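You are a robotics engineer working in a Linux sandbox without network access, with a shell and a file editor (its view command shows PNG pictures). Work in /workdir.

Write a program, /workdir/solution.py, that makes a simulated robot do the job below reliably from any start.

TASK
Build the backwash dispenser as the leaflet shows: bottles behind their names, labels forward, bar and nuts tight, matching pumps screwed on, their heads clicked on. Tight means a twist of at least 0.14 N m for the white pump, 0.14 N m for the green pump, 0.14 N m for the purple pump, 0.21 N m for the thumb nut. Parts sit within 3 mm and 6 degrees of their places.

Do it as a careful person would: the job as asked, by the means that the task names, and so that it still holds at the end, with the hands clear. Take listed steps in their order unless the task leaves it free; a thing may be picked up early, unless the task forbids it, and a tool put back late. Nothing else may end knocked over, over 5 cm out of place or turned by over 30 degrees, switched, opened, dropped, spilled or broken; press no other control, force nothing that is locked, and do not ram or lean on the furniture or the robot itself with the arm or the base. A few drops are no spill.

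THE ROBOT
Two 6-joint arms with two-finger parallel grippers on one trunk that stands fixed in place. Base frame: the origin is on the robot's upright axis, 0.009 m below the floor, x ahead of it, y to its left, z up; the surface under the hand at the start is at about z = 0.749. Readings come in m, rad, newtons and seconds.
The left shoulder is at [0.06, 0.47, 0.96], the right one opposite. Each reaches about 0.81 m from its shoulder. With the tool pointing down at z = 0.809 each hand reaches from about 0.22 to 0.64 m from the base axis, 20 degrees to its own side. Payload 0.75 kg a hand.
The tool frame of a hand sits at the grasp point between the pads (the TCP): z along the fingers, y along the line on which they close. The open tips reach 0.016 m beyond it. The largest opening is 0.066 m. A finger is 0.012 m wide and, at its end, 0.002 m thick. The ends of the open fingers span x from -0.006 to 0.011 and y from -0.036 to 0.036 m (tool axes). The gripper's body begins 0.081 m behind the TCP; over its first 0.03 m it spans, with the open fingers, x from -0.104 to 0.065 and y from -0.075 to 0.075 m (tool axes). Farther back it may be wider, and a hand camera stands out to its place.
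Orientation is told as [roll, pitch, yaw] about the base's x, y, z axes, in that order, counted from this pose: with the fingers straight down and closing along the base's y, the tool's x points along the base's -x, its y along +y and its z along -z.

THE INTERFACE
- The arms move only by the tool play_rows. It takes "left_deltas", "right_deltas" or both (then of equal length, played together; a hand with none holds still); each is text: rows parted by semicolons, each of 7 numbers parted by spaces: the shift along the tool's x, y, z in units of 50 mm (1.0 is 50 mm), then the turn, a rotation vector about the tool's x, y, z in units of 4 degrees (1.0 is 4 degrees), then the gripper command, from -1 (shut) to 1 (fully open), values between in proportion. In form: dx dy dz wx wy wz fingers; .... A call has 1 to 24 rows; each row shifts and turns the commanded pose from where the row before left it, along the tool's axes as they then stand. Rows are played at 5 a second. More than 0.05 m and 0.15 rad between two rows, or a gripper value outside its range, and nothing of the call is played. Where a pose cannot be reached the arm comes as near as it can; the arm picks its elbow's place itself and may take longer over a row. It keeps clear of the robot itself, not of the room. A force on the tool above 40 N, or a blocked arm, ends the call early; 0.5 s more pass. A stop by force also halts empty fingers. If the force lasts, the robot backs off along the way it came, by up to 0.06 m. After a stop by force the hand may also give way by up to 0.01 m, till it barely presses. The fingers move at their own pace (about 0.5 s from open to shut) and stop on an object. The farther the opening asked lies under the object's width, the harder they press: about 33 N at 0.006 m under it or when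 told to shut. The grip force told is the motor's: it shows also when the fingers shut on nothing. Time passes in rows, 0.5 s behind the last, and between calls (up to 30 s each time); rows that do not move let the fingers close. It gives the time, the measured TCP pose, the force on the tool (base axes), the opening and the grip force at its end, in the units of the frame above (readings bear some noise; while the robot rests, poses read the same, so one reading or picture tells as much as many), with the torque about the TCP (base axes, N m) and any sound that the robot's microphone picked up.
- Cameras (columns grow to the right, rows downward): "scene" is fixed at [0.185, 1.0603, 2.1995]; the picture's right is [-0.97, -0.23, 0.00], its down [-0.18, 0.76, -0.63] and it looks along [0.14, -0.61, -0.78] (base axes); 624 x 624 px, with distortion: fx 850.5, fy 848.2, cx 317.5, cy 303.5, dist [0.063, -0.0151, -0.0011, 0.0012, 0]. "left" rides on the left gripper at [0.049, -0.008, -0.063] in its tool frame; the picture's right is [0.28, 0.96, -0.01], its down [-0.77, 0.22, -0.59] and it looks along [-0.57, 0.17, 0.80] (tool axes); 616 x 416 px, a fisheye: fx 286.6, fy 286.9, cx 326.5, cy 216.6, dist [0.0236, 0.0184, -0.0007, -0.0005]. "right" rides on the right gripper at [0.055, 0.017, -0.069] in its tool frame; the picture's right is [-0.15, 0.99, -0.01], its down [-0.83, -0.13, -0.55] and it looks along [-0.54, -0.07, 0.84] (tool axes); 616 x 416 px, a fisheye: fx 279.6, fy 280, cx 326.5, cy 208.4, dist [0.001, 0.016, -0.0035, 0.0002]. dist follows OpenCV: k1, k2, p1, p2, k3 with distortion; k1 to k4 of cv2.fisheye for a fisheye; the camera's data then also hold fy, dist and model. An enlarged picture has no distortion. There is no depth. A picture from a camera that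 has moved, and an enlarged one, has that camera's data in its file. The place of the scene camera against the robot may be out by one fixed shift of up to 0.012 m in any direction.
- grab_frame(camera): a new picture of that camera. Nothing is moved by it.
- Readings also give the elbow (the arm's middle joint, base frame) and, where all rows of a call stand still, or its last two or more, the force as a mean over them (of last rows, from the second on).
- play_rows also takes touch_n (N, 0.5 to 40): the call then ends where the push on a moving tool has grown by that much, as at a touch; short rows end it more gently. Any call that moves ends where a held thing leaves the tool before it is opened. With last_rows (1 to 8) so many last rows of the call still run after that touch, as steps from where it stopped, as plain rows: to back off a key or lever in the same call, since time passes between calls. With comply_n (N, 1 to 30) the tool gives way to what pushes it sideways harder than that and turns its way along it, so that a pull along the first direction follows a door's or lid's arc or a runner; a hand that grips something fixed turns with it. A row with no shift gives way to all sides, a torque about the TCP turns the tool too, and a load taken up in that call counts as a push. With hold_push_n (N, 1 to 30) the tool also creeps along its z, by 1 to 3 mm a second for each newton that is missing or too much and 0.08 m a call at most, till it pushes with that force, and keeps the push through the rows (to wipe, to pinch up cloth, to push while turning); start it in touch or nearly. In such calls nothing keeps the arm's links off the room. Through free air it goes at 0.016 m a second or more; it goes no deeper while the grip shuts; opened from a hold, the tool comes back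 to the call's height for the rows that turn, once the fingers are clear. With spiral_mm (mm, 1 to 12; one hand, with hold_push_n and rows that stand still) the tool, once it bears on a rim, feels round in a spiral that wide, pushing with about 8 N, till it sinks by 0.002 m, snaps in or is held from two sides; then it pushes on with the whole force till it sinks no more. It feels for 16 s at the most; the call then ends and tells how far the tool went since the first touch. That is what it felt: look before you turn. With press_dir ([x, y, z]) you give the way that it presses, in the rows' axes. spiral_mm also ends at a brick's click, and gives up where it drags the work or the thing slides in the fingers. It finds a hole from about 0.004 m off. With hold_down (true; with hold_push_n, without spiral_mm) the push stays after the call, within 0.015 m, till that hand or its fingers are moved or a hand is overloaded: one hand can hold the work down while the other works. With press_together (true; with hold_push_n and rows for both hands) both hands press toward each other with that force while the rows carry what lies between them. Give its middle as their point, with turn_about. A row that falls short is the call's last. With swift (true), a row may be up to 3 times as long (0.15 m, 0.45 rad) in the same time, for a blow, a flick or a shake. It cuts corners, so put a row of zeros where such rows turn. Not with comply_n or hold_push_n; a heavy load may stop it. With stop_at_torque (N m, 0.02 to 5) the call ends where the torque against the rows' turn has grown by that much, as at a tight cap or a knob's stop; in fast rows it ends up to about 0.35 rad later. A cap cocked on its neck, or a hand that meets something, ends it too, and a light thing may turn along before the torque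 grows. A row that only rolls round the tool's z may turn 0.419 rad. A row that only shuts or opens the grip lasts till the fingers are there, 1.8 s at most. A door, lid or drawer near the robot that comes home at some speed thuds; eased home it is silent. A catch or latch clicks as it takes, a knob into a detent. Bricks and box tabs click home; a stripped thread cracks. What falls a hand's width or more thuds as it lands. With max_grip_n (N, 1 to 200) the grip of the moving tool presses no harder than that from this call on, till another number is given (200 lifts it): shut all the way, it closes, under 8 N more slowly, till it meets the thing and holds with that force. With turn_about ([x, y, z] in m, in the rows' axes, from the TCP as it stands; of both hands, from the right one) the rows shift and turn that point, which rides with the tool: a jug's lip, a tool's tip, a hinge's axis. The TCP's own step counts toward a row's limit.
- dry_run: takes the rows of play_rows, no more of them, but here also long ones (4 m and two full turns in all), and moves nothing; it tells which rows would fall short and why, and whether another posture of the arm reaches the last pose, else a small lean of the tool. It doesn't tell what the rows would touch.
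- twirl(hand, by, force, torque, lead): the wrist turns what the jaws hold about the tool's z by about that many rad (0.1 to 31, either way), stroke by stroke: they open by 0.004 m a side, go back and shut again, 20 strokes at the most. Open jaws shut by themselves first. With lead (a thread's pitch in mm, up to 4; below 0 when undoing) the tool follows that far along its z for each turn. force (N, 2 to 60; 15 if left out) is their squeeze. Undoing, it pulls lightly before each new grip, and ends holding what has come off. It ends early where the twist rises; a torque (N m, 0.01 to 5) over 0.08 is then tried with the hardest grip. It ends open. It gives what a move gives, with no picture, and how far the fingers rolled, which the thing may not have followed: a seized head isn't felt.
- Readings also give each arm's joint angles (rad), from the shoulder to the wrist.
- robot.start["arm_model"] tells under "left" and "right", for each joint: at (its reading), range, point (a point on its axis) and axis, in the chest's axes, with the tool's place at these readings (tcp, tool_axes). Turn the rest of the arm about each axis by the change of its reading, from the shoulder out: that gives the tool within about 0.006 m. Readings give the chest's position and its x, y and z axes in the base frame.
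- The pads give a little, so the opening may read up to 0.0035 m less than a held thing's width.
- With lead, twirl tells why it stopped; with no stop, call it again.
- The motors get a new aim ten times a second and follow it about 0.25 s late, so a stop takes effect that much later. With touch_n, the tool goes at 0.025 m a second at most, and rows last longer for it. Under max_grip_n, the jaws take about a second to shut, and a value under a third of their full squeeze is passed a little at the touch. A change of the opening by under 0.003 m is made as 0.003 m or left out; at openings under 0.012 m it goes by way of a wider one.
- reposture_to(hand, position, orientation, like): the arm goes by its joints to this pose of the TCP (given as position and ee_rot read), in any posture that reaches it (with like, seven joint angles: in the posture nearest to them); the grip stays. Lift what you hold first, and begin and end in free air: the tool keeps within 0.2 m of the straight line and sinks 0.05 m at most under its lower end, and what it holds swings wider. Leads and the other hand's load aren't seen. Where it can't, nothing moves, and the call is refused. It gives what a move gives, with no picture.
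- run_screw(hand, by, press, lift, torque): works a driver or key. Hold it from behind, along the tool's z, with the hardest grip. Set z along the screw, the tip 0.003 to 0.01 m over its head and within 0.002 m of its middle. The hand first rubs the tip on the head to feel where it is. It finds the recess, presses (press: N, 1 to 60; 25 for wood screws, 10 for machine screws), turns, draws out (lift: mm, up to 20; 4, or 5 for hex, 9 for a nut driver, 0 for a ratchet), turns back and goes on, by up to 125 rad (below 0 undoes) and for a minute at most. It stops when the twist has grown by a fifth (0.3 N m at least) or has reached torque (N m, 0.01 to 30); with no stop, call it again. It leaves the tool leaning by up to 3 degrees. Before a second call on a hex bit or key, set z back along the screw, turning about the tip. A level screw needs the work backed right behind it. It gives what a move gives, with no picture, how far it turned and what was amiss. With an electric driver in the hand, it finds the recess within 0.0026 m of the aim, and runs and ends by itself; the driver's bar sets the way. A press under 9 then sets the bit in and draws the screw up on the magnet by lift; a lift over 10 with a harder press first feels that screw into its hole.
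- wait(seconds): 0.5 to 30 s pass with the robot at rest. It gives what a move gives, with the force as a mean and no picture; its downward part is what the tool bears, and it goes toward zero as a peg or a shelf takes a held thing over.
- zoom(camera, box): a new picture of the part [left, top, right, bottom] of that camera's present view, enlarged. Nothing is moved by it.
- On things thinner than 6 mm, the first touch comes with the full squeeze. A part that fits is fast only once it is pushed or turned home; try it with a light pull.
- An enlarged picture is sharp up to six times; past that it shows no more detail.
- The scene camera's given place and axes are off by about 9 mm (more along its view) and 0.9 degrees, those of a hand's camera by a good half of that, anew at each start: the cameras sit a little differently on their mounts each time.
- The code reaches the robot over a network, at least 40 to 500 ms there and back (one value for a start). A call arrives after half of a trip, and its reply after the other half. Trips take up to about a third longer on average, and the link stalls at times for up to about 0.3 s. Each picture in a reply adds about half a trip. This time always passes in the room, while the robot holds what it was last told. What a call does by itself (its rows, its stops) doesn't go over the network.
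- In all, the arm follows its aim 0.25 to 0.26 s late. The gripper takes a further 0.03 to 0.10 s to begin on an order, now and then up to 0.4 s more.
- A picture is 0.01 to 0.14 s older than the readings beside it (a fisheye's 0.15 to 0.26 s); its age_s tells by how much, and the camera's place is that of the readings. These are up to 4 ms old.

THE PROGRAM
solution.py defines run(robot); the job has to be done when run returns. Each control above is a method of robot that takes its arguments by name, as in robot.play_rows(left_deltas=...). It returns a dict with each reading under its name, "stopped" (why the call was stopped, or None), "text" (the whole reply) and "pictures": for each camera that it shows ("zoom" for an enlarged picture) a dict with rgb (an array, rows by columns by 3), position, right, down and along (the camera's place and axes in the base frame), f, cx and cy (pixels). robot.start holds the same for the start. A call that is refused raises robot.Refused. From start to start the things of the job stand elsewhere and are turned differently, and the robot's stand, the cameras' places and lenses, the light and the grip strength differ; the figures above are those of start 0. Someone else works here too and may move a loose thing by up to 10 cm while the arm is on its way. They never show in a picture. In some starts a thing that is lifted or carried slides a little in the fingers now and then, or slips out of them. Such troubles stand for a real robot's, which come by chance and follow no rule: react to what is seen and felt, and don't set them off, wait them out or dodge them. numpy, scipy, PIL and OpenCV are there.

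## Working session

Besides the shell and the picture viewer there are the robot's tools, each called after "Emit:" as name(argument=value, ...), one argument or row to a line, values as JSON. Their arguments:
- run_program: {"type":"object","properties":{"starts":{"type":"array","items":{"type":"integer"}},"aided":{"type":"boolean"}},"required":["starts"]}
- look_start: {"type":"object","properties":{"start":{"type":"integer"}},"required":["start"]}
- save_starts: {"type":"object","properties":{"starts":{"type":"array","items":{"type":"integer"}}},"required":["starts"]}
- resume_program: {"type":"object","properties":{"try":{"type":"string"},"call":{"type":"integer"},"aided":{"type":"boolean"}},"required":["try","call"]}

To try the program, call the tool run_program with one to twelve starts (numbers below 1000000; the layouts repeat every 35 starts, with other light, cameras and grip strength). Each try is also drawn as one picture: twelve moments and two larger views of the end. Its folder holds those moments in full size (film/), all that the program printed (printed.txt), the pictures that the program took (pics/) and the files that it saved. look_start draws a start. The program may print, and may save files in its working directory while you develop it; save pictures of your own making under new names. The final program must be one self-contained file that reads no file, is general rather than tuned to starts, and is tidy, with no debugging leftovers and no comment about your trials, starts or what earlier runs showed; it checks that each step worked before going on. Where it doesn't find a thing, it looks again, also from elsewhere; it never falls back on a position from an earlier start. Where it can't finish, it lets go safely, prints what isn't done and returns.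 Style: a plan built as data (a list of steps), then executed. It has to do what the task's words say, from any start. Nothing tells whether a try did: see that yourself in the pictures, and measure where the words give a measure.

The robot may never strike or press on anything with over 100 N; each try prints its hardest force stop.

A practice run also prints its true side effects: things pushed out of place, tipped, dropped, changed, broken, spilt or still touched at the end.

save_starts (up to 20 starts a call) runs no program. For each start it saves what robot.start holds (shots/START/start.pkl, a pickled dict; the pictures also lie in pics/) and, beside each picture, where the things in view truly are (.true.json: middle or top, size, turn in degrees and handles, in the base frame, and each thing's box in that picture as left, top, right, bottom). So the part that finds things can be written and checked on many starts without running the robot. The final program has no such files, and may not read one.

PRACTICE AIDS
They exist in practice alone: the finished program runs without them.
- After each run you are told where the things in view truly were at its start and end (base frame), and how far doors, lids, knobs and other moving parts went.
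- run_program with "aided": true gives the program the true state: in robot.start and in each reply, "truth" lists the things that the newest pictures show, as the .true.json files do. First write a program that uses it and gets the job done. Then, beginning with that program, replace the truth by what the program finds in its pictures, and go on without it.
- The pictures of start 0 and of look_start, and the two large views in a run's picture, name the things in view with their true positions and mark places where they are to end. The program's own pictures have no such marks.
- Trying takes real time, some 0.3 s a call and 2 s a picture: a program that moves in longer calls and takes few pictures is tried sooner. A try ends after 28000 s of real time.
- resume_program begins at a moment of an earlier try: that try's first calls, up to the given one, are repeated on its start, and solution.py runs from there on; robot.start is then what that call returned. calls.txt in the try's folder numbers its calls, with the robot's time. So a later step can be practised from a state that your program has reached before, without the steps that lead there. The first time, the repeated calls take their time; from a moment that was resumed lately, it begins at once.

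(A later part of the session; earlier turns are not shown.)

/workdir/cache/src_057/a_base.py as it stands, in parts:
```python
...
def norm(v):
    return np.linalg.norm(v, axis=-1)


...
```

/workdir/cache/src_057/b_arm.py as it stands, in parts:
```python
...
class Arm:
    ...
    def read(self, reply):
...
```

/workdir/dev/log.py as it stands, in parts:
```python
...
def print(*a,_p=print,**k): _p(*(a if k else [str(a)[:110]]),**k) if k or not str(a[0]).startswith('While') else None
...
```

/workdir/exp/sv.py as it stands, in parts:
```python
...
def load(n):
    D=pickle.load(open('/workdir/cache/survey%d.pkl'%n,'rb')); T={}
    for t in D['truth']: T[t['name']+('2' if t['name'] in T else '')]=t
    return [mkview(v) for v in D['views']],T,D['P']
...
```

```bash
cd /workdir && cat src/h_rig.py && cat src/j_job.py
```

```text
# ---------------------------------------------------------------- moving about and looking

# ahead, to the arm's own side, lean
SURVEY_STOPS = [(0.30, 0.45, -0.15), (0.52, 0.44, 0.1), (0.47, 0.18, 0.1), (0.31, 0.12, -0.15)]
# shift of the hand to its own side, its yaw, how far to the sides the scene camera looks
SURVEY_VARIANTS = [(0.0, 0.0, 0.33), (-0.1, -0.6, 0.38), (0.06, 0.6, 0.43)]


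class Rig:
    """The robot and what it knows of the table."""

    def __init__(self, robot):
        self.arms = [Arm(robot, hand) for hand in HANDS]
        self.scene = Camera(robot, "scene", bystanders=self.arms)
        self.bench = Bench()
        self.views = []  # of the last survey, for as long as nothing has been put elsewhere
        self.tried = []  # the tool's pose at each grip so far
        self.variants = itertools.cycle(SURVEY_VARIANTS)
        self.chance = np.random.default_rng(0)

    def nearest_arm(self, point):
        return min(self.arms, key=lambda arm: arm.distance(point))

    def route(self, arm, goal):
        """The postures on the lowest way to goal that leaves room round the hand and its load."""
        balls, things = hand_balls(arm.width), self.bench.but(arm.held)
        if arm.held:
            load = apply(arm.hold, arm.held.shape.edges(np.ones(3))[::3] * arm.held.size)
            balls = np.vstack([balls, np.insert(load, 3, 0.0, 1)])

        def shortfall(postures):
            poses = np.array([arm.pose_at(q) for a, b in zip([arm.q] + postures, postures)
                              for q in np.linspace(a, b, int(norm((b - a) * [25, 25, 20, 10, 10, 6])) + 2)])
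            room, places = clearance(poses, balls, things, self.bench.height), poses[:, :3, 3]
            near_ends = np.minimum(*(room[end] + 0.2 * norm(places - places[end]) for end in (0, -1)))
            return np.max(np.minimum(0.03, near_ends - 0.003) - room)

        routes = [[goal]]
        escapes = ([], [shifted(arm.pose, [0.07, 0, 0])])  # from under the robot's plate
        heights = self.bench.height + np.arange(0.1, 0.36, 0.04)
        for escape, stretch, height in itertools.product(escapes, (0.58, 0.47), heights):
            routes.append(escape + [arm.drawn_in(shifted(pose, UP * max(height - pose[2, 3], 0)), stretch)
                                    for pose in (escape or [arm.pose]) + [goal]] + [goal])
        least, best = np.inf, None
        for poses in routes:
            postures = [arm.solve(pose) for pose in poses]
            if all(posture is not None for posture in postures) and (lack := shortfall(postures)) < least - 0.002:
                least, best = lack, postures
            if least <= 0:
                break
        if best is None:
            raise Setback("the place is out of reach")
        return best

    def go(self, arm, goal):
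        for _ in range(3):
            if all(arm.swing([posture]) for posture in self.route(arm, goal) if norm(posture - arm.q) > 0.02):
                return
        raise Setback("the arm was stopped on its way")

    def park(self, arm):
        if norm(gap(arm.pose, arm.rest)[:3]) > 0.03:
            self.go(arm, arm.rest)

    def travel(self, arm, goal):
        """Put the other arm away, then take this one to goal."""
        self.park(self.arms[arm is self.arms[0]])
        self.go(arm, goal)

    def approach(self, arm, goal):
        """Travel to a goal close over something. A long move can end a centimetre off, so it ends higher up."""
        self.travel(arm, arm.drawn_in(backed_off(goal, 0.02), 0.585))
        arm.glide(arm.drawn_in(goal, 0.59))

    def survey(self):
        """Look over the whole table, from other places each time, until all parts are found."""
        bench, in_doubt = self.bench, self.bench.parts
        for strictness, (shift, yaw, spread) in zip((1.0, 0.95, 0.9, 0.8), self.variants):
            self.views = []
            for arm in self.arms:
                side = SIDE[arm.hand]
                for ahead, aside, lean in SURVEY_STOPS:
                    self.travel(arm, arm.drawn_in(tool_pose([ahead, side * (aside + shift), 1.03], side * yaw, lean)))
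                    if arm.fingers < 1:
                        arm.set_opening(FULL_OPENING)
                    self.views.append(arm.camera.wide())
            self.park(self.arms[-1])
            self.views += [self.scene.look([x, y, bench.height + 0.04] + STAR * [0.17, 0.2, 0.05])
                           for x in (0.34, 0.56) for y in (-spread, 0, spread)]
            if bench.base.pose is not None:
                bench.confirm(self.views, in_doubt or list(bench.missing), strictness)
            in_doubt = []
            overhead = Overhead(self.views)
            bench.find_standing(overhead, ["base"], strictness)
            if bench.base in bench.missing:
                continue
            if bench.is_known:
                for part in list(bench.missing):
                    self.track_down(part, overhead, strictness)
            else:
                bench.find_standing(overhead, KINDS, strictness)
            if not bench.missing:
                return overhead
        raise Failed(f"the {bench.missing[0]} is nowhere to be seen")

    def track_down(self, part, overhead, strictness):
        """Look closely, from all round, at one place after another where a lost part may be."""
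        bench = self.bench
        hints = bench.hints_at(part, overhead)
        places = [hint.middle for hint in hints[:3]] + Stain(bench, overhead.views, part).blots()[:4]
        places = [place for k, place in enumerate(places) if all(norm(place - other) > 0.02 for other in places[:k])]
        best, best_support = None, strictness * 0.7 * KINDS[part.kind].shows
        for place in places:
            reach = np.clip(1.3 * norm(part.shape.points - part.core).max(), 0.06, 0.17)
            views = [self.face_view(place + 0.005 * STAR, heading(angle), reach) for angle in (np.pi, 1.2, -1.2)]
            self.views = [*self.views, *filter(None, views), self.scene.look(place + reach * STAR)]
            support, found = bench.search_at(part, self.views, place, hints)
            if support > best_support:
                best, best_support = found, support
            if support > KINDS[part.kind].shows:
                break
        if best:
            bench.enter(part, best)

    def level(self, views):
        """Tip the frame that the calibration gave until the table is level in it."""
        turn, self.bench.height = self.bench.lean()
        for arm in self.arms:
            origin = frame(arm.chain.points[0])
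            arm.errors[12:] = gap(origin, turn @ arm.foot() @ origin)[:5]
        self.scene.errors = gap(self.scene.told, turn @ self.scene.pose)
        for thing in self.bench.things:
            tipped = turn @ thing.pose
            thing.pose = tipped if thing.kind == "leaflet" else frame(tipped[:3, 3], thing.pose[:3, :3])
        for view in views:
            view.place()

    def face_view(self, points, normal, margin=0.0):
        """A view of points on an upright face, from the best place that a hand can get to. None if there is none."""
        count, middle, options = 6000, points.mean(0), []
        for arm in self.arms:
            poses = self.chance.choice(ATTITUDES.reshape(-1, 4, 4), count)
            in_picture = unit(self.chance.uniform([-0.25, -0.5, 1], [0.25, -0.25, 1], (count, 3)))
            sight = np.einsum("nij,nj->ni", poses[:, :3, :3], in_picture @ arm.mount[:3, :3].T)
            distance = self.chance.uniform(0.2, 0.35, count)
            poses[:, :3, 3] = middle - sight * distance[:, None] - poses[:, :3, :3] @ arm.mount[:3, 3]
            merit = np.minimum(-sight @ normal, 0.6) - 0.05 * arm.strain(poses) - distance
            usable = np.isfinite(merit) & (-sight @ normal > 0.16) & (poses[:, 0, 3] > 0.2)
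            poses, merit = poses[usable], merit[usable]
            free = clearance(poses, hand_balls(arm.width), self.bench.things, self.bench.height) > 0.035
            options += zip(merit[free], itertools.repeat(arm), poses[free])
        options.sort(key=lambda option: -option[0])
        for misses, (_, arm, pose) in itertools.product((0.01 * STAR, [0 * UP]), options[:300]):
            previews = (arm.camera.preview(shifted(pose, miss)) for miss in misses)
            in_sight = all(view.sees(points, self.bench.things).mean() > 0.9 for view in previews)
            if in_sight and arm.solve(pose) is not None:
                self.travel(arm, pose)
                return arm.camera.look(middle + np.vstack([1.3 * (points - middle), margin * STAR]))
        return None

    def lookout(self, arm, pose, thing):
        """A pose to one side of the given one from which much of the thing shows, past the hand's load."""
        back, others = unit(pose[:3, 0] * [1, 1, 0]), self.bench.but(arm.held)

        def merit(option):
            view = arm.camera.preview(option)
            shift = option[:3, 3] - pose[:3, 3]
            shown = view.sees(thing.outer(thing.shape.edges(view.eye)), others).mean()
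            return 0.4 * np.log(shown + 0.02) + 5 * min(abs(np.cross(back, shift)[2]), 0.035) - 2 * norm(shift)

        return max((arm.drawn_in(shifted(pose, behind * back + aside * side * np.cross(UP, back)))
                    for behind in (0, 0.03, 0.07, 0.11) for aside in (0.04, 0.08, 0.12) for side in (-1, 1)), key=merit)

    def spot(self, arm, thing, spread):
        """Look at the thing from where the hand is, and fit it. False if it isn't there."""
        views = [arm.camera.look_at(thing, 0.02 if thing.kind == "head" else 0.004 + 2.5 * spread[0, 0])]
        return self.bench.make_out(thing, views, spread)

    def spot_base(self, arm):
        """See where the base has got to, after it was pulled or twisted."""
        bench = self.bench
        views = [arm.camera.wide(), self.scene.look_at(bench.base, 0.05)]
        guesses = [bench.base.at(x, y, 0) for x in (0, -20, 20) for y in (0, -15, 15)]
        return bench.refit(bench.base, views, leeway(0.007, 0.001, 0.05), guesses) \
            and bench.refit(bench.base, views, leeway(0.002, 0.0003, 0.012))

    def see_hold(self, arm):
        """See how the held thing lies in the fingers. False if it can't be made out."""
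        thing = arm.held
        thing.pose = arm.pose @ arm.hold
        view = arm.camera.look_at(thing, 0.008)
        view.carried = []
        axes, pads = arm.pose[:3, :3], apply(arm.pose, [PAD, 0, TIP / 2])
        spread = np.zeros((7, 7))
        spread[:3, :3], spread[3:6, 3:6] = axes * [0.0015, 0.0005, 0.0015], axes * [0.008, 0.03, 0.03]
        spread[:3, 3:6] = -skew(thing.place - pads) @ spread[3:6, 3:6]
        guesses = [thing.pose] + [shifted(thing.pose, -UP * drop) for drop in (0.004, 0.008, 0.012)]
        for axis in (axes[:, 1], thing.pose[:3, 2])[:1 + (thing.kind == "bottle")]:
            guesses += [frame(pads, rot(angle * axis)) @ frame(-pads) @ thing.pose
                        for angle in (-0.4, -0.3, -0.2, -0.1, 0.1, 0.2, 0.3, 0.4)]
        seen = any(self.bench.refit(thing, [view], share * spread, guesses, 0.5, 0.08) for share in (1, 4))
        arm.hold = inverse(arm.pose) @ thing.pose
        return seen

    def check_hold(self, arm):
        if not self.see_hold(arm):
            raise Setback(f"the {arm.held} doesn't lie in the fingers as it should")


# ---------------------------------------------------------------- the steps

def find_parts(rig):
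    points, views = calibrate(rig.arms, rig.scene)
    rig.bench.find_leaflet(points)
    overhead = rig.survey()
    rig.level(views + rig.views)
    rig.bench.find_edges(overhead)
    rig.views = views + rig.views


def face_label_forward(bottle):
    side = bottle.prints.argmax()
    bottle.pose, bottle.prints = bottle.pose @ frame(axes=rot_z(side * np.pi / 2)), np.roll(bottle.prints, -side)


def read_label(rig, bottle):
    """Find the bottle's labelled side, going round to look at sides that haven't shown yet."""
    if not rig.views:
        rig.survey()
    unvisited = {0, 1, 2, 3}
    while True:
        bottle.prints = np.array([lettering(bottle, side, rig.views, rig.bench.but(bottle)) for side in range(4)])
        if np.diff(np.sort(bottle.prints))[-1] > 0.85 or not unvisited:
            return face_label_forward(bottle)
        side = max(unvisited, key=bottle.prints.item)
        unvisited.remove(side)
        rig.views += filter(None, [rig.face_view(*bottle_side(bottle, side))])


def read_labels(rig):
    for bottle in rig.bench.all("bottle"):
        if not bottle.prints.any() and not bottle.is_over_seat:
            read_label(rig, bottle)


def bring_base(rig):
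    for _ in range(14):
        pulls, in_the_way, ghosts = plan_pulls(rig, rig.chance)
        for thing in sorted(in_the_way, key=lambda thing: rig.nearest_arm(thing.place).distance(thing.place)):
            later_seat = ghosts[-1].at(0, 0, 12 if thing.kind == "bottle" else 110)
            carry(rig, thing, staging_leg(rig, thing, later_seat, ghosts))
        if not pulls:
            return
        tow(rig, pulls[0])
    raise Failed("the base won't come within reach")


def read_names(rig):
    """Find the side of the base that bears the names, and with them each bottle's pocket."""
    bench, base = rig.bench, rig.bench.base
    for side in sorted((-1, 1), key=lambda side: side * base.pose[0, 1]):
        view = rig.face_view(name_plates(base, side).reshape(-1, 3), side * base.pose[:3, 1])
        colours = view and colours_of_names(base, side, view, bench.things)
        if colours:
            break
    else:
        raise Setback("the names don't show", base)
    if side > 0:
        base.pose = base.pose @ frame(axes=rot_z(np.pi))
        for stud in bench.all("stud"):
            stud.along = -stud.along
    for slot, colour in zip((side, 0, -side), colours):
        bench.one("bottle", colour).along = slot * PITCH


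def shows_blank(rig, bottle):
    view = rig.face_view(*bottle_side(bottle, 0))
    return view is not None and lettering(bottle, 0, [view], rig.bench.but(bottle)) < -0.3


def stand_bottle(rig, colour):
    bottle = rig.bench.one("bottle", colour)
    carry_in(rig, bottle)
    if all(shows_blank(rig, bottle) for _ in range(2)):
        bottle.mounted, bottle.prints[0] = False, bottle.prints.min() - 1
        face_label_forward(bottle)
        raise Setback(f"the {bottle} shows a blank side")


def lay_bar(rig):
    bar = rig.bench.one("bar")
    if bar.taken_from is not None and not bar.is_over_seat:  # it may have drawn a bottle out with it
        for bottle in rig.bench.all("bottle"):
            carry_in(rig, bottle)
            check_caught(rig, look_over(rig, bottle), bottle)
    carry_in(rig, bar)


def fit_nut(rig, number):
    nut = rig.bench.all("nut")[number]
    carry_in(rig, nut)
    screw_down(rig, nut, 0.21)


def fit_pump(rig, colour):
    pump = rig.bench.one("pump", colour)
    carry_in(rig, pump)
    screw_down(rig, pump, 0.14)


def fit_head(rig, colour):
    head = rig.bench.one("head", colour)
    head.host.pose = frame(head.host.place, rig.bench.base.pose[:3, :3])
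    carry_in(rig, head)
    press_home(rig, head)
    aim_spout(rig, head)


def find_at_seat(rig, thing):
    """Look whether a lost thing sits in or on its seat."""
    arm, descent = look_over(rig, thing), descent_of(thing)
    views, found = [arm.camera.look_at(Thing(thing.kind, thing.seat, thing.size), 0.03)], []
    for height in np.arange(0, descent.mouth + 0.005, 0.005):
        trial = Thing(thing.kind, frame(thing.seat[:3, 3] + UP * height, upright(thing.pose)[:3, :3]), thing.size)
        found.append((fit(trial, views, leeway(0.003, 0.002, 0.05, 0.05), rig.bench.things), trial))
    support, trial = max(found, key=lambda entry: entry[0])
    if support > 1.2 * BORNE_OUT:
        rig.bench.enter(thing, trial)
        thing.mounted = is_seated(rig, arm, thing, descent.loose + 0.003)


def recover(rig):
    """Empty the hands, find what is lost, and stand up what has fallen."""
    bench = rig.bench
    for arm in rig.arms:
        if arm.held:
            set_down(rig, arm, arm.held.taken_from)
        elif arm.fingers == -1:
            let_go(arm)
    if not bench.is_known:
        return
    for thing in [thing for thing in bench.missing if thing.host and (thing.host.mounted or thing.host is bench.base)]:
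        if thing.is_over_seat or thing.bottom > thing.seat[2, 3] and norm(gap(thing.seat, thing.pose)[:2]) < 0.15:
            find_at_seat(rig, thing)
    if bench.missing:
        rig.survey()
    for thing in bench.parts:
        if thing.has_fallen:
            stand_up(rig, thing)
    read_labels(rig)


Step = namedtuple("Step", "text action arguments", defaults=[()])
PLAN = [
    Step("find the parts", find_parts),
    Step("find the bottles' labels", read_labels),
    Step("bring the base within reach", bring_base),
    Step("read the names on the base", read_names),
    *(Step(f"stand the {colour} bottle behind its name", stand_bottle, (colour,)) for colour in GREENNESS),
    Step("lay the locking bar on", lay_bar),
    *(Step(f"screw thumb nut {number + 1} tight", fit_nut, (number,)) for number in range(2)),
    *(Step(f"screw the {colour} pump tight", fit_pump, (colour,)) for colour in GREENNESS),
    *(Step(f"click the {colour} head on", fit_head, (colour,)) for colour in GREENNESS),
]


def carry_out(rig, step):
    """Do the step. After a setback, put things in order and try again."""
    for attempt in range(8):
        try:
            if attempt:
                recover(rig)
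            return step.action(rig, *step.arguments)
        except Setback as setback:
            print(f"While trying to {step.text}: {setback}.")
            rig.bench.lose(*setback.lost)
    raise Failed("too many tries went wrong")


def withdraw(rig, arm):
    """Put down what the hand holds, and take it out of the way."""
    if arm.held:
        with contextlib.suppress(Failed):
            set_down(rig, arm, arm.held.taken_from)
    with contextlib.suppress(Failed):
        if arm.fingers == -1:
            let_go(arm)
        rig.park(arm)


def run(robot):
    rig = Rig(robot)
    for number, step in enumerate(PLAN):
        try:
            carry_out(rig, step)
        except (Failed, robot.Refused) as trouble:
            print(f"Stopped: {trouble}. Not done: " + "; ".join(step.text for step in PLAN[number:]))
            break
    for arm in sorted(rig.arms, key=lambda arm: arm.fingers):
        withdraw(rig, arm)
```

```bash
cd /workdir && cat src/i_moves.py
```

```text
# ---------------------------------------------------------------- taking and putting

def upright(pose):
    return frame(pose[:3, 3], rot_z(yaw_of(pose)))


def reach_down(arm, goal, mouth=0.012, play=0.0012):
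    """From above, bring the open fingers down round a thing. Gives how far short of goal they stay."""
    tips = np.array([PAD, 0, TIP])
    arm.step(backed_off(goal, 0.022))
    return arm.lower(tips, apply(goal, tips), mouth, play, way_out(goal))


def let_go(arm):
    """Open the fingers as wide as they were before, and rise clear."""
    if arm.held:
        arm.held.pose, arm.held = arm.pose @ arm.hold, None
    arm.set_opening(arm.last_opening)
    arm.glide(shifted(arm.pose, UP * (HOVER + 0.005)))


def grasp(arm, thing):
    if abs(arm.set_opening(0) - grip_for(thing).width * thing.size / 1000) > 0.004:
        let_go(arm)
        raise Setback(f"the fingers missed the {thing}", thing)


def off_table(bench, thing, tool):
    """The tool's pose at the thing, raised as far as it takes to keep the finger tips off the table."""
    table = thing.bottom if thing.bottom < bench.height + 0.005 else bench.height
    return shifted(tool, UP * max(table + 0.0003 - apply(tool, FINGER[:2])[:, 2].min(), 0))


def pick(rig, thing, leg):
    arm = leg.arm
    rig.tried.append(thing.pose @ leg.grip)
    arm.set_opening(opening_for(thing))
    rig.approach(arm, backed_off(thing.pose @ leg.grip, HOVER))
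    if not rig.spot(arm, thing, leeway(0.003, 0.001, 0.03)):
        raise Setback(f"the {thing} is not where it was", thing)
    if reach_down(arm, off_table(rig.bench, thing, thing.pose @ leg.grip)) > 0.004:
        let_go(arm)
        raise Setback(f"the fingers don't get round the {thing}", thing)
    grasp(arm, thing)
    if not thing.is_over_seat:
        thing.taken_from = thing.pose
    arm.held, arm.hold, thing.mounted = thing, inverse(arm.pose) @ thing.pose, False
    arm.hold[1, 3] -= apply(arm.hold, leg.grip[2, 3] * UP)[1]  # the fingers centre it
    rig.views = []
    arm.glide(shifted(arm.pose, UP * lift_of(thing)))
    rig.check_hold(arm)


def set_down(rig, arm, goal):
    """Put the held thing down at goal."""
    thing = arm.held
    thing.pose = arm.pose @ arm.hold
    if thing.is_over_seat:
        arm.glide(shifted(arm.pose, UP * lift_of(thing)))
    thing.pose = goal
    rig.travel(arm, arm.drawn_in(shifted(goal @ inverse(arm.hold), UP * (lift_of(thing) + 0.005))))
    rig.see_hold(arm)
    thing.pose, key = goal, arm.hold[:3, 3]
    tool = off_table(rig.bench, thing, shifted(goal @ inverse(arm.hold), -0.001 * UP))
    arm.glide(shifted(tool, UP * 0.022))
    if arm.lower(key, apply(tool, key), 0.0, 0.003) > 0.009 and goal is not thing.taken_from:
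        arm.glide(shifted(arm.pose, UP * HOVER))
        raise Setback(f"something is in the way of the {thing}", rig.bench.base)
    let_go(arm)
    thing.pose = nudged(goal, gap(goal, thing.pose) * [1, 1, 0, 0, 0, 1])
    if not rig.spot(arm, thing, leeway(0.003, 0.001, 0.04)):
        raise Setback(f"the {thing} didn't stay where it was put", thing)


def hover_over_seat(rig, arm, turn):
    """Bring the held thing over its seat, measuring the host from two places and the thing in the fingers."""
    thing, host, bench = arm.held, arm.held.host, rig.bench

    def over(height):
        return shifted(thing.seat @ turn @ inverse(arm.hold), UP * height)

    rig.travel(arm, rig.lookout(arm, over(seat_rise(thing) + 0.015), host))
    first = arm.camera.look_at(host, 0.009)
    if not bench.refit(host, [first], leeway(0.002, 0.001, 0.005)):
        raise Setback(f"the {host} is not where it was", bench.base)
    rig.check_hold(arm)
    arm.glide(over(seat_rise(thing)))
    arm.glide(over(descent_of(thing).mouth + 0.028))
    second = arm.camera.look_at(host, 0.007)
    bench.refit(host, [first, second], leeway(0.001, 0.0015, 0.005, 0.004 * (host.kind == "bottle")))
    bench.refit(host, [second], leeway(0.0005, 0.0003, 0.002))
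    rig.check_hold(arm)


def seat_offset(thing):
    """The twist from the thing's seat to the thing, turns that make no difference left out."""
    period = 2 * np.pi / len(alike_turns(thing))
    yaw = yaw_of(thing.pose) - yaw_of(thing.seat)
    return gap(thing.seat @ frame(axes=rot_z(yaw - wrap(yaw, period) * (period > 1))), thing.pose)


TRIES = [(0, 0), (0, 0), (-1.3, 0), (1.3, 0), (0, 1.3), (0, -1.3), (-2.5, 0), (2.5, 0)]  # mm, tool's x and y


def insert(rig, arm, turn):
    """Lower the held thing into its seat. Where it is held up at the mouth, measure anew and try again."""
    thing, host, (_, mouth, caught, loose) = arm.held, arm.held.host, descent_of(arm.held)
    aim = loose - 0.001
    hover_over_seat(rig, arm, turn)
    for count, offset in enumerate(TRIES):
        seat = shifted(thing.seat @ turn, upright(arm.pose)[:3, :2] @ offset / 1000)
        key, tool = arm.hold[:3, 3], seat @ inverse(arm.hold)
        arm.step(shifted(tool, UP * (mouth + 0.017)))
        if thing.kind == "bar":  # half a degree would take its ends off the studs
            arm.lower(key, seat[:3, 3] + UP * (mouth + 0.005), 0.0, 0.001)
            roll(arm, -gap(arm.pose, tool)[5])
        height = aim + arm.lower(key, seat[:3, 3] + UP * aim, mouth - aim, 0.0005)
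        for _ in range(3):
            if caught < height < mouth + (0.003 if thing.kind == "bar" and count else -0.005):
                height -= arm.feel_down(key)
        if height < caught:
            return let_go(arm)
        arm.glide(shifted(arm.pose, UP * 0.028))
        if abs(height - mouth) < 0.003:  # the touch tells the mouth's height better than the pictures did
            rig.bench.move(host, shifted(host.pose, UP * (height - mouth)))
        rig.spot(arm, host, leeway(0.0012, 0.0001, 0.003))
        rig.check_hold(arm)
    raise Setback(f"the {thing} won't go in", rig.bench.base)


def is_seated(rig, arm, thing, height):
    """Look whether the thing sits squarely in its seat, at most that high over it."""
    if thing.kind not in ("nut", "pump"):  # these hide what they sit on
        rig.spot(arm, thing.host, leeway(0.001, 0.0005, 0.003))
    if not rig.spot(arm, thing, leeway(0.0012, 0.003, 0.03, 0.02)):
        return False
    off = seat_offset(thing)
    return norm(off[:2]) < 0.006 and off[2] < height and norm(off[3:5]) < (0.2 if thing.kind == "head" else 0.06)


def check_caught(rig, arm, thing):
    if not is_seated(rig, arm, thing, descent_of(thing).loose + 0.005):
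        raise Setback(f"the {thing} doesn't sit right", thing)
    thing.mounted = True


def look_over(rig, thing):
    """Take the nearest hand, open, to a place above the thing's seat. Gives its arm."""
    arm = rig.nearest_arm(thing.place)
    top = thing.seat[:3, 3] + UP * (descent_of(thing).mouth + GRIPS[thing.kind].height * thing.size / 1000)
    arm.set_opening(FULL_OPENING)
    rig.travel(arm, arm.drawn_in(plumb_grip(arm, top + UP * 0.045, 0)))
    return arm


def jog(rig, bar, swing):
    """Push the bar's higher end to and fro with the open fingers, so that it drops over its stud. Gives the arm."""
    base = bar.host
    end = base.at(-np.sign(bar.pose[:, 2] @ base.pose[:, 0]) * (POST + PITCH) / 2, 0, STUD_TOP - 4)
    grips = inverse(base.pose) @ end @ ATTITUDES[:7, ::len(YAWS) // 2] @ frame([-PAD, 0, -TIP])
    costs = tool_costs(rig, bar, base.pose @ grips, HOVER)
    hand, lean, yaw = np.unravel_index(costs.argmin(), costs.shape)
    arm, grip = rig.arms[hand], grips[lean, yaw]
    arm.set_opening(opening_for(bar))
    rig.approach(arm, backed_off(base.pose @ grip, HOVER + 0.01))
    if not is_seated(rig, arm, bar, 0.005):
        reach_down(arm, base.pose @ grip)
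        slack = (opening_for(bar) - GRIPS["bar"].width * bar.size / 1000) / 2
        for aside in (slack - swing, slack + swing, swing - slack, -slack - swing, 0):
            arm.glide(base.pose @ grip @ frame([0, aside, 0]))
        arm.glide(shifted(arm.pose, UP * HOVER))
        guesses = [nudged(bar.pose, -seat_offset(bar)), bar.pose]
        rig.bench.refit(bar, [arm.camera.look_at(bar, 0.02)], leeway(0.0012, 0.002, 0.01, 0.01), guesses)
    return arm


def settle(rig, arm, thing):
    """See that a thing has gone into its seat. The bar may need help."""
    for swing in (0.003, 0.004, 0.006):
        if thing.kind != "bar" or is_seated(rig, arm, thing, 0.005):
            break
        arm = jog(rig, thing, swing)
    check_caught(rig, arm, thing)


def sweep(rig, thing):
    """Push the thing to a better place with the tips of the shut fingers."""
    arm, start, shift = plan_sweep(rig, thing)
    arm.set_opening(0)
    rig.approach(arm, shifted(start, 0.05 * UP))
    if reach_down(arm, start) < 0.004:
        for share in np.linspace(0, 1, 12):
            arm.glide(shifted(start, share * shift))
    arm.glide(shifted(arm.pose, 0.06 * UP - 0.1 * shift))
    arm.set_opening(FULL_OPENING)


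def carry(rig, thing, leg):
    """Take the thing to the leg's goal, which is its seat or a place on the table."""
    if not np.isfinite(leg.cost):
        sweep(rig, thing)
        raise Setback(f"no grip got at the {thing} where it was", thing)
    turn = inverse(thing.seat) @ leg.goal
    pick(rig, thing, leg)
    if norm(turn[:3, 3]) < 0.001:
        insert(rig, leg.arm, turn)
        settle(rig, leg.arm, thing)
    else:
        set_down(rig, leg.arm, leg.goal)


def stand_up(rig, thing):
    for _ in range(5):
        carry(rig, thing, righting_leg(rig, thing))
        if not thing.has_fallen:
            return
    raise Failed(f"the {thing} won't stand up")


def carry_in(rig, thing):
    """Take the thing to its seat, by way of a place on the table where one grip doesn't serve."""
    can_stand = thing.kind != "pump"
    for detours in range(5):
        if thing.mounted:
            return
        leg = direct_leg(rig, thing, thing.seat)
        if can_stand and leg.cost > 2:
            detour = staging_leg(rig, thing, thing.seat)
            leg = detour if detour.cost + 1.5 + 2 * detours < leg.cost else leg
        elif not np.isfinite(leg.cost):
            break
        carry(rig, thing, leg)
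    if not thing.mounted:
        raise Failed(f"no grip takes the {thing} to its seat")


# ---------------------------------------------------------------- screwing, pressing, towing

STROKE = 4.75  # rad
THREADS = {"nut": 26.0, "pump": 8.5}  # rad: a thing that has turned this far before it is tight hasn't jammed
WRIST_FRICTION = 0.06  # N m


def plumb_grip(arm, point, roll):
    """The tool upright with its tips round point, the wrist rolled that far from its middle."""
    return tool_pose(point + UP * TIP, arm.outward(point) - roll)


def roll(arm, angle, pace=0.3, **options):
    count = int(abs(angle) / pace) + 1
    return arm.play([frame(axes=rot_z(angle / count))] * count, **options)


def twist_up(arm, torque):
    """Turn on in small steps until the wrist feels the torque or the fingers slip. Gives the most that it felt."""
    felt, most = [0.0], 0.0
    while most < torque and felt[-1] > most - 0.1 and len(felt) < 13 and roll(arm, 0.03):
        felt.append(arm.reply[arm.hand + "_wrist_torque"][2] - WRIST_FRICTION)
        most = max(most, np.mean(felt[-2:]))
    return most


def is_home(rig, arm, thing, slack):
    """Look from two sides, by rolling the upright hand, whether the thing is right down in its seat."""
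    views = [arm.camera.look_at(thing, 0.02)]
    roll(arm, 1.6 * np.sign(SIDE[arm.hand] * arm.q[5]), 0.41)
    views.append(arm.camera.look_at(thing, 0.02))
    if thing.kind != "pump":
        rig.bench.refit(thing.host, views, leeway(0.0015, 0.0005, 0.003))
    thing.pose = shifted(thing.pose, -0.7 * seat_offset(thing)[:3])
    return rig.bench.make_out(thing, views, leeway(0.002, 0.0025, 0.03, 0.02)) and seat_offset(thing)[2] < slack


def screw_down(rig, thing, torque):
    """Turn the thing clockwise, stroke by stroke, until it is down and takes the torque."""
    arm, opening = rig.nearest_arm(thing.place), opening_for(thing)
    arm.set_opening(opening)
    rig.approach(arm, plumb_grip(arm, thing.place + UP * HOVER, -2.75))
    check_caught(rig, arm, thing)
    tips, low = np.array([0, 0, TIP]), np.append(thing.place[:2], thing.seat[2, 3] + 0.0035)
    arm.step(plumb_grip(arm, low + UP * 0.025, -2.75))
    arm.lower(tips, low + UP * 0.002, 0.012, 0.001)
    reserves = iter((0.06, 0.05, 0.03))  # where the fingers slip early, they get a few more tries at a good reserve
    for _ in range(20):
        grasp(arm, thing)
        thing.engaged, wrist = True, arm.q[5]
        stopped = not roll(arm, STROKE, 0.2, stop_at_torque=0.12)
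        tight = stopped and twist_up(arm, torque + 0.06) >= torque + next(reserves, 0)
        thing.turned += abs(arm.q[5] - wrist)
        if tight:
            break
        arm.set_opening(opening)
        roll(arm, -wrap(yaw_of(plumb_grip(arm, low, -2.75)) - yaw_of(arm.pose) - 3) - 3, 0.41)
        for _ in range(4):
            off = low - apply(arm.pose, tips)
            if norm(off * [1, 1, 0.35]) > 0.0008:
                arm.nudge(tips, 0.8 * off)
    let_go(arm)
    rig.spot_base(arm)
    if not (tight and is_home(rig, arm, thing, 0.007 if thing.turned > THREADS[thing.kind] else 0.003)):
        raise Setback(f"the {thing} isn't screwed down", thing)
    thing.pose = shifted(thing.pose, -seat_offset(thing)[2] * UP)


def across_spout(arm, head, height):
    """The tool upright with its tips that high over the head's foot, a finger on either side of the spout."""
    wrist_roll = wrap(arm.outward(head.place) - yaw_of(head.pose) - np.pi / 2, np.pi)
    return plumb_grip(arm, head.place + UP * height, wrist_roll)


def press_home(rig, head):
    """Press on the head with the finger tips until it has snapped down."""
    arm, tips = rig.nearest_arm(head.place), np.array([PAD, 0, TIP])
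    rig.approach(arm, across_spout(arm, head, HOVER + 0.01))
    check_caught(rig, arm, head)
    top = head.at(0, 0, 21)[:3, 3]
    arm.set_opening(0.013)
    arm.lower(tips, top, 0.0, 0.0008)
    for _ in range(25):
        if not arm.nudge(tips, np.append(0.6 * (top - apply(arm.pose, tips))[:2], -0.004)) or arm.force[2] > 30:
            break
    arm.glide(across_spout(arm, head, 0.055))
    arm.glide(across_spout(arm, head, 0.04))
    arm.set_opening(opening_for(head))
    if not is_home(rig, arm, head, 0.0018):
        raise Setback(f"the {head} isn't clicked on")
    head.engaged = True


def aim_spout(rig, head):
    """Turn the head on its stem until its spout points forward."""
    arm = rig.nearest_arm(head.place)
    for count in range(4):
        rig.approach(arm, across_spout(arm, head, HOVER + 0.01))
        check_caught(rig, arm, head)
        if abs(seat_offset(head)[5]) < 0.045 + 0.01 * count:
            return
        reach_down(arm, across_spout(arm, head, 0.009), play=0.0005)
        grasp(arm, head)
        goal = yaw_of(arm.pose) - seat_offset(head)[5]
        for _ in range(8):
            if abs(left := wrap(yaw_of(arm.pose) - goal)) > 0.01:
                roll(arm, left)
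        let_go(arm)
        head.pose = frame(head.place, head.seat[:3, :3])
    raise Setback(f"the {head} won't point forward")


def tow(rig, pull):
    """Draw the base along by one of its posts."""
    bench, base = rig.bench, rig.bench.base
    posts = base.outer([[-POST / 1000, 0, 0.09], [POST / 1000, 0, 0.09]])
    shift = np.append(pull.goal - pull.start, 0)
    grips = ATTITUDES @ frame([-PAD, 0, 0.012])
    way = np.array([frame(posts[pull.end] + offset) for offset in
                    (0.07 * UP, *np.linspace(0, shift, 5), shift + 0.07 * UP)])[:, None, None] @ grips
    room = clearance(way, hand_balls(0.04), bench.but(base, *bench.riders(base)), bench.height).min(0)
    outward = np.array([heading(yaw) for yaw in YAWS]) @ unit(shift)
    costs = np.array([arm.strain(way[1:-1]).max(0) for arm in rig.arms]) + 100 * np.maximum(0.02 - room, 0)
    costs += (LEANS ** 2 + 20 * np.maximum(LEANS - 0.7, 0))[:, None]
    costs += 12 * outward ** 2 + 20 * np.maximum(outward - 0.1, 0)
    if not np.isfinite(costs.min()):
        raise Setback("no grip serves to draw the base")
    hand, lean, yaw = np.unravel_index(costs.argmin(), costs.shape)
    arm, post = rig.arms[hand], base.inner(posts[pull.end])
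    arm.set_opening(0.04)
    rig.travel(arm, arm.drawn_in(way[0, lean, yaw]))
    if not rig.spot(arm, base, leeway(0.003, 0.001, 0.01)):
        raise Setback("the base is not where it was", base)
    grip = frame(base.outer(post)) @ grips[lean, yaw]
    arm.glide(shifted(grip, UP * 0.03))
    reach_down(arm, grip)
    if arm.set_opening(0) < 0.008:
        raise Setback("the fingers missed the post", base)
    start = arm.pose
    for _ in range(int(norm(shift) / 0.008) + 10):
        left = gap(arm.pose, shifted(start, shift))
        if arm.width < 0.004 or norm(left[:2]) < 0.003:
            break
        stride = np.clip((37 - norm(arm.force)) / 1600, 0, min(0.02, norm(left[:2])))
        lift = np.clip((arm.force[2] + 8) / 2000, -0.003, 0.008 + left[2])  # the base jams if it is pressed down
        arm.slide(np.append(stride * unit(left[:2]), lift), pace=0.006)
    moved = gap(start, arm.pose)[None, :2]
    bench.move(base, base_between(base, towed(posts[None, :, :2], np.array([pull.end]), moved)[0, -1]).pose)
    arm.set_opening(0.04)
    arm.glide(arm.drawn_in(shifted(arm.pose, UP * 0.085)))
    if not rig.spot_base(arm):
        raise Setback("the base didn't follow the pull", base)
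```

```bash
cd /workdir && cat src/e_fit.py; cat exp/sv.py; ls cache/rc/*_at.pkl | wc -l
```

```text
# ---------------------------------------------------------------- fitting shapes to pictures

FAINT = 0.02  # the step in log brightness per pixel that counts as half an edge
DRAWS = np.random.default_rng(0).standard_normal((1500, 7))
DRAWS[0] = 0


def outline(thing, view, others):
    """The thing's visible edge points: pixels, normals, and how its shift, turn and size move them across the edge."""
    local = thing.shape.edges(thing.inner(view.eye))
    points = thing.outer(local)
    seen = view.sees(points, [thing, *others])
    points = points[seen]
    pixels = view.project(points)
    along = unit(view.project(thing.outer(local + 1e-4 * thing.shape.tangents)[seen]) - pixels)
    normals = along[:, ::-1] * [1, -1]
    depth = (points - view.eye) @ view.pose[:3, 2]
    slope = np.c_[normals * view.f, -np.sum(normals * (pixels - view.centre), 1)] @ view.pose[:3, :3].T / depth[:, None]
    lever = points - thing.place
    return pixels, normals, np.c_[slope, np.cross(lever, slope), np.sum(lever * slope, 1)]


def edge_profiles(view, pixels, normals, reach):
    """The strength of edges that run square to each normal, at whole pixels from -reach to reach."""
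    offsets = np.arange(-reach - 1, reach + 2)
    grid = pixels[:, None, None] + normals[:, None, None] * offsets[:, None, None] \
        + (normals[:, ::-1] * [1, -1])[:, None, None] * np.array([-1, 1])[:, None]
    values = sample(view.log, grid)
    middle = values[:, :, 0] + values[:, :, 1]
    across, along = norm(middle[:, 2:] - middle[:, :-2]) / 4, norm(values[:, 1:-1, 0] - values[:, 1:-1, 1]) / 2
    return np.maximum(across - along, 0)


def nearest_edges(view, pixels, normals, reach):
    """How far along each normal the likeliest edge lies, and how clear it is (0 to 1)."""
    strength = edge_profiles(view, pixels, normals, reach + 1)
    before, middle, after = strength[:, :-2], strength[:, 1:-1], strength[:, 2:]
    offsets = np.arange(-reach, reach + 1)
    merit = np.sqrt(middle) * ((middle >= before) & (middle > after)) * np.exp(-(offsets / (reach + 1)) ** 2)
    at = np.arange(len(pixels)), merit.argmax(1)
    fine = 0.5 * (after[at] - before[at]) / np.maximum(2 * middle[at] - before[at] - after[at], 1e-6)
    clear = middle[at] ** 2 / (middle[at] ** 2 + FAINT ** 2) * (merit[at] > 0)
    return offsets[at[1]] + np.clip(fine, -0.5, 0.5), clear


def leeway(across, height, yaw=0.0, tilt=0.0, size=0.0):
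    return np.diag([across, across, height, tilt, tilt, yaw, size])


def fit(thing, views, spread, others=()):
    """Move the thing, within about spread, to where its edges lie on those in the views.

    Gives the share of its visible edges that the views bear out.
    """
    pose, size = thing.pose, thing.size
    others = [other for other in others if other is not thing and norm(other.place - pose[:3, 3]) < 0.3]

    def outlines(amounts):
        change = spread @ amounts
        thing.pose, thing.size = nudged(pose, change[:6]), size * (1 + change[6])
        found = [(view, *outline(thing, view, others)) for view in views]
        return [entry for entry in found if len(entry[1]) >= 12]

    amounts = np.zeros(7)
    found = outlines(amounts)
    views = [entry[0] for entry in found]
    if not views:
        return 0.0
    every = sum(len(entry[1]) for entry in found) // 300 + 1
    effect = np.vstack([entry[3][::every] for entry in found]) @ spread
    doubt = np.median(norm(effect))
    reach = int(np.clip(4 * doubt, 6, 80))
    profiles = np.vstack([edge_profiles(view, pixels[::every], normals[::every], reach)
                          for view, pixels, normals, _ in found])
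    profiles = profiles / (profiles + 2 * FAINT)
    from_same_place = np.array([sum(norm(other.eye - view.eye) < 0.001 for other in views) for view, *_ in found])
    votes = np.repeat(from_same_place ** -0.7, [len(pixels[::every]) for _, pixels, *_ in found])
    votes = votes / votes.sum()
    trials, scatter = 1.3 * DRAWS, np.eye(7)
    for _ in range(6):
        merit = ndimage.gaussian_filter1d(profiles, max(0.25 * np.median(norm(effect @ scatter)), 0.5), axis=1)
        columns = np.clip(trials @ effect.T + reach + 0.5, 0, 2 * reach).astype(int)
        best = trials[np.argsort(0.001 * np.sum(trials ** 2, 1) - merit[np.arange(len(merit)), columns] @ votes)[:20]]
        scatter = 0.6 * np.linalg.cholesky(np.cov(best.T) + 1e-4 * np.eye(7))
        trials = np.repeat(best, len(DRAWS) // 20, axis=0) + DRAWS @ scatter.T
    amounts = best[0]
    support = 0.0
    for width in (0.0012, 0.0008, 0.0006, 0.0005, 0.0005):
        normal, pull, borne, expected = np.eye(7), -amounts, 0.0, 1e-9
        for view, pixels, normals, effect in outlines(amounts):
            detail = np.median(norm(effect[:, :3]))
            offset, clear = nearest_edges(view, pixels, normals, 2 + int(width * detail))
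            noise = 0.5 + 0.25 * width * detail
            weight = clear / (1 + (offset / noise) ** 2) / (1.5 * noise) ** 2
            effect = effect @ spread
            normal, pull = normal + effect.T * weight @ effect, pull + effect.T @ (weight * offset)
            borne += detail * np.sum(clear * np.exp(-(offset / (2 * noise)) ** 2))
            expected += detail * len(clear)
        amounts, support = amounts + np.linalg.solve(normal, pull), borne / expected
    outlines(amounts)
    return support


class Overhead:
    """The edges of several views, laid over one another on level planes. They agree where an edge has that height."""

    CELL = 0.002
    CORNER = np.array([0.1, -0.72])
    CELLS = (384, 720)

    def __init__(self, views):
        self.views, self.spectra = views, {}
        self.places = self.CORNER + self.CELL * np.stack(np.indices(self.CELLS), -1)

    def flat(self, view, z):
        """The view's picture on the plane at height z, and how much it counts in each cell."""
        image, free = (view.from_above(image, [*self.CORNER, z], self.CELL, self.CELLS)
                       for image in (view.log, view.free))
        way = np.insert(self.places[4::8, 4::8], 2, z, axis=-1) - view.eye
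        detail = np.clip(0.001 * view.f * -way[..., 2] / norm(way) ** 2, 0, 1) * (way @ view.pose[:3, 2] > 0.02)
        return image, free * cv2.resize(np.float32(detail ** 2), self.CELLS[::-1])

    def edges(self, z):
        """For each cell a complex number: its size is the edge's clearness, its angle twice the edge's direction."""
        total, weights = np.zeros(self.CELLS, np.complex64), 0.3
        for view in self.views:
            image, weight = self.flat(view, z)
            gx, gy = (cv2.Sobel(image, -1, *order, scale=1 / 8) for order in ((0, 1), (1, 0)))
            xx, yy, xy = (cv2.transform(product, np.ones((1, 3))) for product in (gx * gx, gy * gy, gx * gy))
            share = weight / (xx + yy + (2 * FAINT) ** 2)
            total.real += (yy - xx) * share
            total.imag -= 2 * xy * share
            weights = weights + weight
        return total / weights

    def candidates(self, kind, stance, size):
        """Likely poses of a kind of thing, best first: the stance, turned about the upright and shifted about."""
        shape, sky = KINDS[kind].shape, 10 * stance[2, :3]
        period = KINDS[kind].period if abs(stance[2, 2]) > 0.9 else 2 * np.pi
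        points, tangents = apply(stance, size * shape.edges(sky)), shape.tangents @ stance[:3, :3].T
        on_top = (np.abs(tangents[:, 2]) < 0.6) & ~shape.hides(shape.edges(sky), sky, -0.001)
        layers = np.round((points[on_top, 2].max() - points[:, 2]) / 0.005)
        found, counts = np.unique(layers[on_top], return_counts=True)
        levels = {round(np.median(points[level, 2]), 3): level
                  for level in (on_top & (layers == layer) for layer in found[counts > 0.3 * counts.max()])}
        for z in levels.keys() - self.spectra.keys():
            self.spectra[z] = fft.fft2(self.edges(z))
        strokes = (tangents @ [1, 1j, 0]) ** 2
        grain = strokes[np.any(list(levels.values()), axis=0)].mean()
        strokes *= 1 - (abs(sky[2]) < 9) * (strokes * grain.conj()).real  # so that a mere line doesn't pass for it
        best, best_yaw = np.zeros(self.CELLS, np.float32), np.zeros(self.CELLS)
        for yaw in np.arange(0, period + 1e-6, 0.009 / np.ptp(points[:, :2], axis=0).max()):
            spectrum = 0
            for z, level in levels.items():
                cells = np.round(points[level] @ rot_z(yaw).T / self.CELL).astype(int)
                stencil = np.zeros(self.CELLS, np.complex64)
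                np.add.at(stencil, tuple(cells.T[:2]), strokes[level] * np.exp(2j * yaw))
                spectrum = spectrum + self.spectra[z] * fft.fft2(stencil).conj()
            score = fft.ifft2(spectrum).real
            best_yaw[score > best] = yaw
            best = np.maximum(best, score)
        peaks = sorted(zip(*np.nonzero((best == ndimage.maximum_filter(best, 13)) & (best > 0.2 * best.max()))),
                       key=lambda cell: -best[cell])
        return (frame([*self.places[cell], 0], rot_z(best_yaw[cell])) @ stance for cell in peaks)
import glob
exec(''.join(open(f).read() for f in sorted(glob.glob('/workdir/src/[a-z]_*.py'))))
import pickle,sys,time; sys.path.insert(0,'/workdir')
from mont import mont
np.set_printoptions(precision=2,suppress=True,linewidth=200)
def mkview(d):
    v=View.__new__(View); v.carried=[]; v.blinds=[]; v.__dict__.update(d)
    if 'jpg' in d: v.rgb=cv2.imdecode(d['jpg'],1)
    return v
def load(n):
    D=pickle.load(open('/workdir/cache/survey%d.pkl'%n,'rb')); T={}
    for t in D['truth']: T[t['name']+('2' if t['name'] in T else '')]=t
    return [mkview(v) for v in D['views']],T,D['P']
LAY=sorted(int(f.split('survey')[-1][:-4]) for f in glob.glob('/workdir/cache/survey*.pkl'))
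def bgr(rgb,g=.8): return np.ascontiguousarray((255*(rgb[...,::-1]/255.)**g).astype(np.uint8))
def tthings(T):
    s=T['dispenser base']['size'][0]/.310; out={}
    for n,t in T.items():
        k='head' if 'head' in n else None if 'stand' in n or 'rest' in n or 'leaflet' in n else [k for k in KINDS if k in n][0]
        if not k: continue
        P=frame(t['centre'][:2]+[t['foot_top_z'][0]],rot_z(np.radians(t['yaw'])))
        if k=='head': P=P@frame([0,.0112*s,0])
        if k=='pump': P[2,3]=t['foot_top_z'][1]-.0342*s
        out[n]=Thing(k,P,s)
    return out
def overlay(v,things,crop=None,size=400):
    im=bgr(v.rgb); im[v.free==0]//=2; im[v.free==0,1]+=40
    pts=np.vstack([outline(t,v,[o for o in things if o is not t])[0] for t in things]); o=np.zeros(2); k=size/im.shape[0]
    if crop is not None:
        p=v.project(crop.outer(crop.shape.points)); h=(p.max(0)-p.min(0)).max()*.6; o=(p.max(0)+p.min(0))/2-h; k=size/2/h
    im=cv2.warpAffine(im,np.array([[k,0,-o[0]*k],[0,k,-o[1]*k]]),(size,size),flags=cv2.INTER_CUBIC)
    for x in (pts-o)*k: cv2.circle(im,tuple((x*16).astype(int)),18,(0,0,255),-1,cv2.LINE_AA,4)
    return im
650
```

```bash
cd /workdir && cat > exp/t16.py <<'E'
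exec(open('/workdir/exp/ck.py').read())
import os
# list nut cases
out=[]
for f in sorted(glob.glob('/workdir/cache/rc/*_at.pkl')):
    try: D=pickle.load(open(f,'rb'))
    except Exception as e: continue
    p=D['parts'][D['part']]
    if p['kind']!='nut': continue
    T=[t for t in D.get('truth') or [] if 'nut' in t['name']]
    near=[(np.int_(np.array(t['centre'])*1e3),t.get('tilt')) for t in T if norm(np.array(t['centre'])-D['place'])<0.025]
    if near: print(os.path.basename(f)[:-7],near,flush=True)
E
timeout 550 python3 exp/t16.py
```

```text
049_21_1076 [(array([ 540, -542,  751]), 90)]
049_21_1104 [(array([ 468, -172,  744]), 0)]
049_21_1165 [(array([ 540, -542,  751]), 90)]
049_21_1239 [(array([ 540, -542,  751]), 90)]
049_21_1340 [(array([ 540, -542,  751]), 90)]
049_21_1414 [(array([ 540, -542,  751]), 90)]
049_21_1512 [(array([ 540, -542,  751]), 90)]
049_21_1588 [(array([ 540, -542,  751]), 90)]
049_21_1685 [(array([ 540, -542,  751]), 90)]
049_21_1759 [(array([ 540, -542,  751]), 90)]
049_21_1788 [(array([ 468, -172,  744]), 0)]
049_21_1849 [(array([ 540, -542,  751]), 90)]
049_21_1918 [(array([ 540, -542,  751]), 90)]
049_21_1947 [(array([ 468, -172,  744]), 0)]
049_21_339 [(array([ 415, -153,  744]), 0)]
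049_21_899 [(array([ 267, -463,  744]), 180)]
049_23_1087 [(array([ 317, -176,  748]), 90)]
049_23_1320 [(array([ 380, -213,  742]), 0)]
049_23_136 [(array([ 308, -260,  742]), 0)]
049_23_915 [(array([ 317, -176,  748]), 90)]
049_27_164 [(array([ 363, -189,  739]), 0)]
049_27_336 [(array([ 452, -149,  739]), 0)]
049_28_1109 [(array([ 440, -122,  864]), 0)]
049_28_831 [(array([ 440, -122,  864]), 0)]
049_33_627 [(array([ 408, -162,  756]), 180)]
049_33_754 [(array([ 397, -462,  763]), 90)]
049_33_894 [(array([ 397, -462,  763]), 90)]
049_5_823 [(array([ 438, -191,  753]), 0)]
050_11_131 [(array([ 339, -223,  744]), 0)]
050_14_120 [(array([425, -80, 750]), 0)]
050_16_705 [(array([ 477, -199,  752]), 0)]
050_16_822 [(array([ 357, -277,  752]), 0)]
050_2_867 [(array([ 490, -227,  756]), 0)]
050_6_678 [(array([ 267, -177,  738]), 0)]
050_6_793 [(array([ 367, -339,  738]), 180)]
050_9_133 [(array([ 375, -210,  739]), 0)]
051_13_810 [(array([413, -91, 754]), 0)]
051_15_942 [(array([ 486, -150,  746]), 0)]
051_18_476 [(array([ 312, -225,  744]), 0)]
051_18_662 [(array([ 275, -181,  744]), 0)]
051_19_425 [(array([ 417, -183,  758]), 90)]
051_34_660 [(array([ 284, -287,  740]), 0)]
051_4_248 [(array([368, -33, 738]), 0)]
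051_6_1113 [(array([ 337, -108,  738]), 180)]
051_6_1342 [(array([ 385, -395,  744]), 90)]
051_6_772 [(array([ 288, -258,  738]), 180)]
051_6_919 [(array([ 345, -434,  745]), 90)]
051_8_124 [(array([ 457, -312,  756]), 0), (array([ 454, -314,  771]), 0)]
052_102_623 [(array([ 357, -227,  747]), 0)]
053_114_910 [(array([ 419, -347,  746]), 90)]
053_115_544 [(array([ 331, -356,  741]), 0)]
054_119_127 [(array([396, -45, 750]), 0)]
056_122_169 [(array([ 486, -207,  754]), 0)]
057_131_661 [(array([ 439, -295,  740]), 0)]
058_145_164 [(array([ 412, -261,  753]), 0)]
058_147_637 [(array([ 264, -252,  743]), 0)]
058_150_121 [(array([ 440, -196,  741]), 0)]
058_150_234 [(array([ 440, -196,  741]), 0)]
058_152_568 [(array([ 356, -182,  754]), 0)]
058_152_759 [(array([ 377, -285,  754]), 180)]
```

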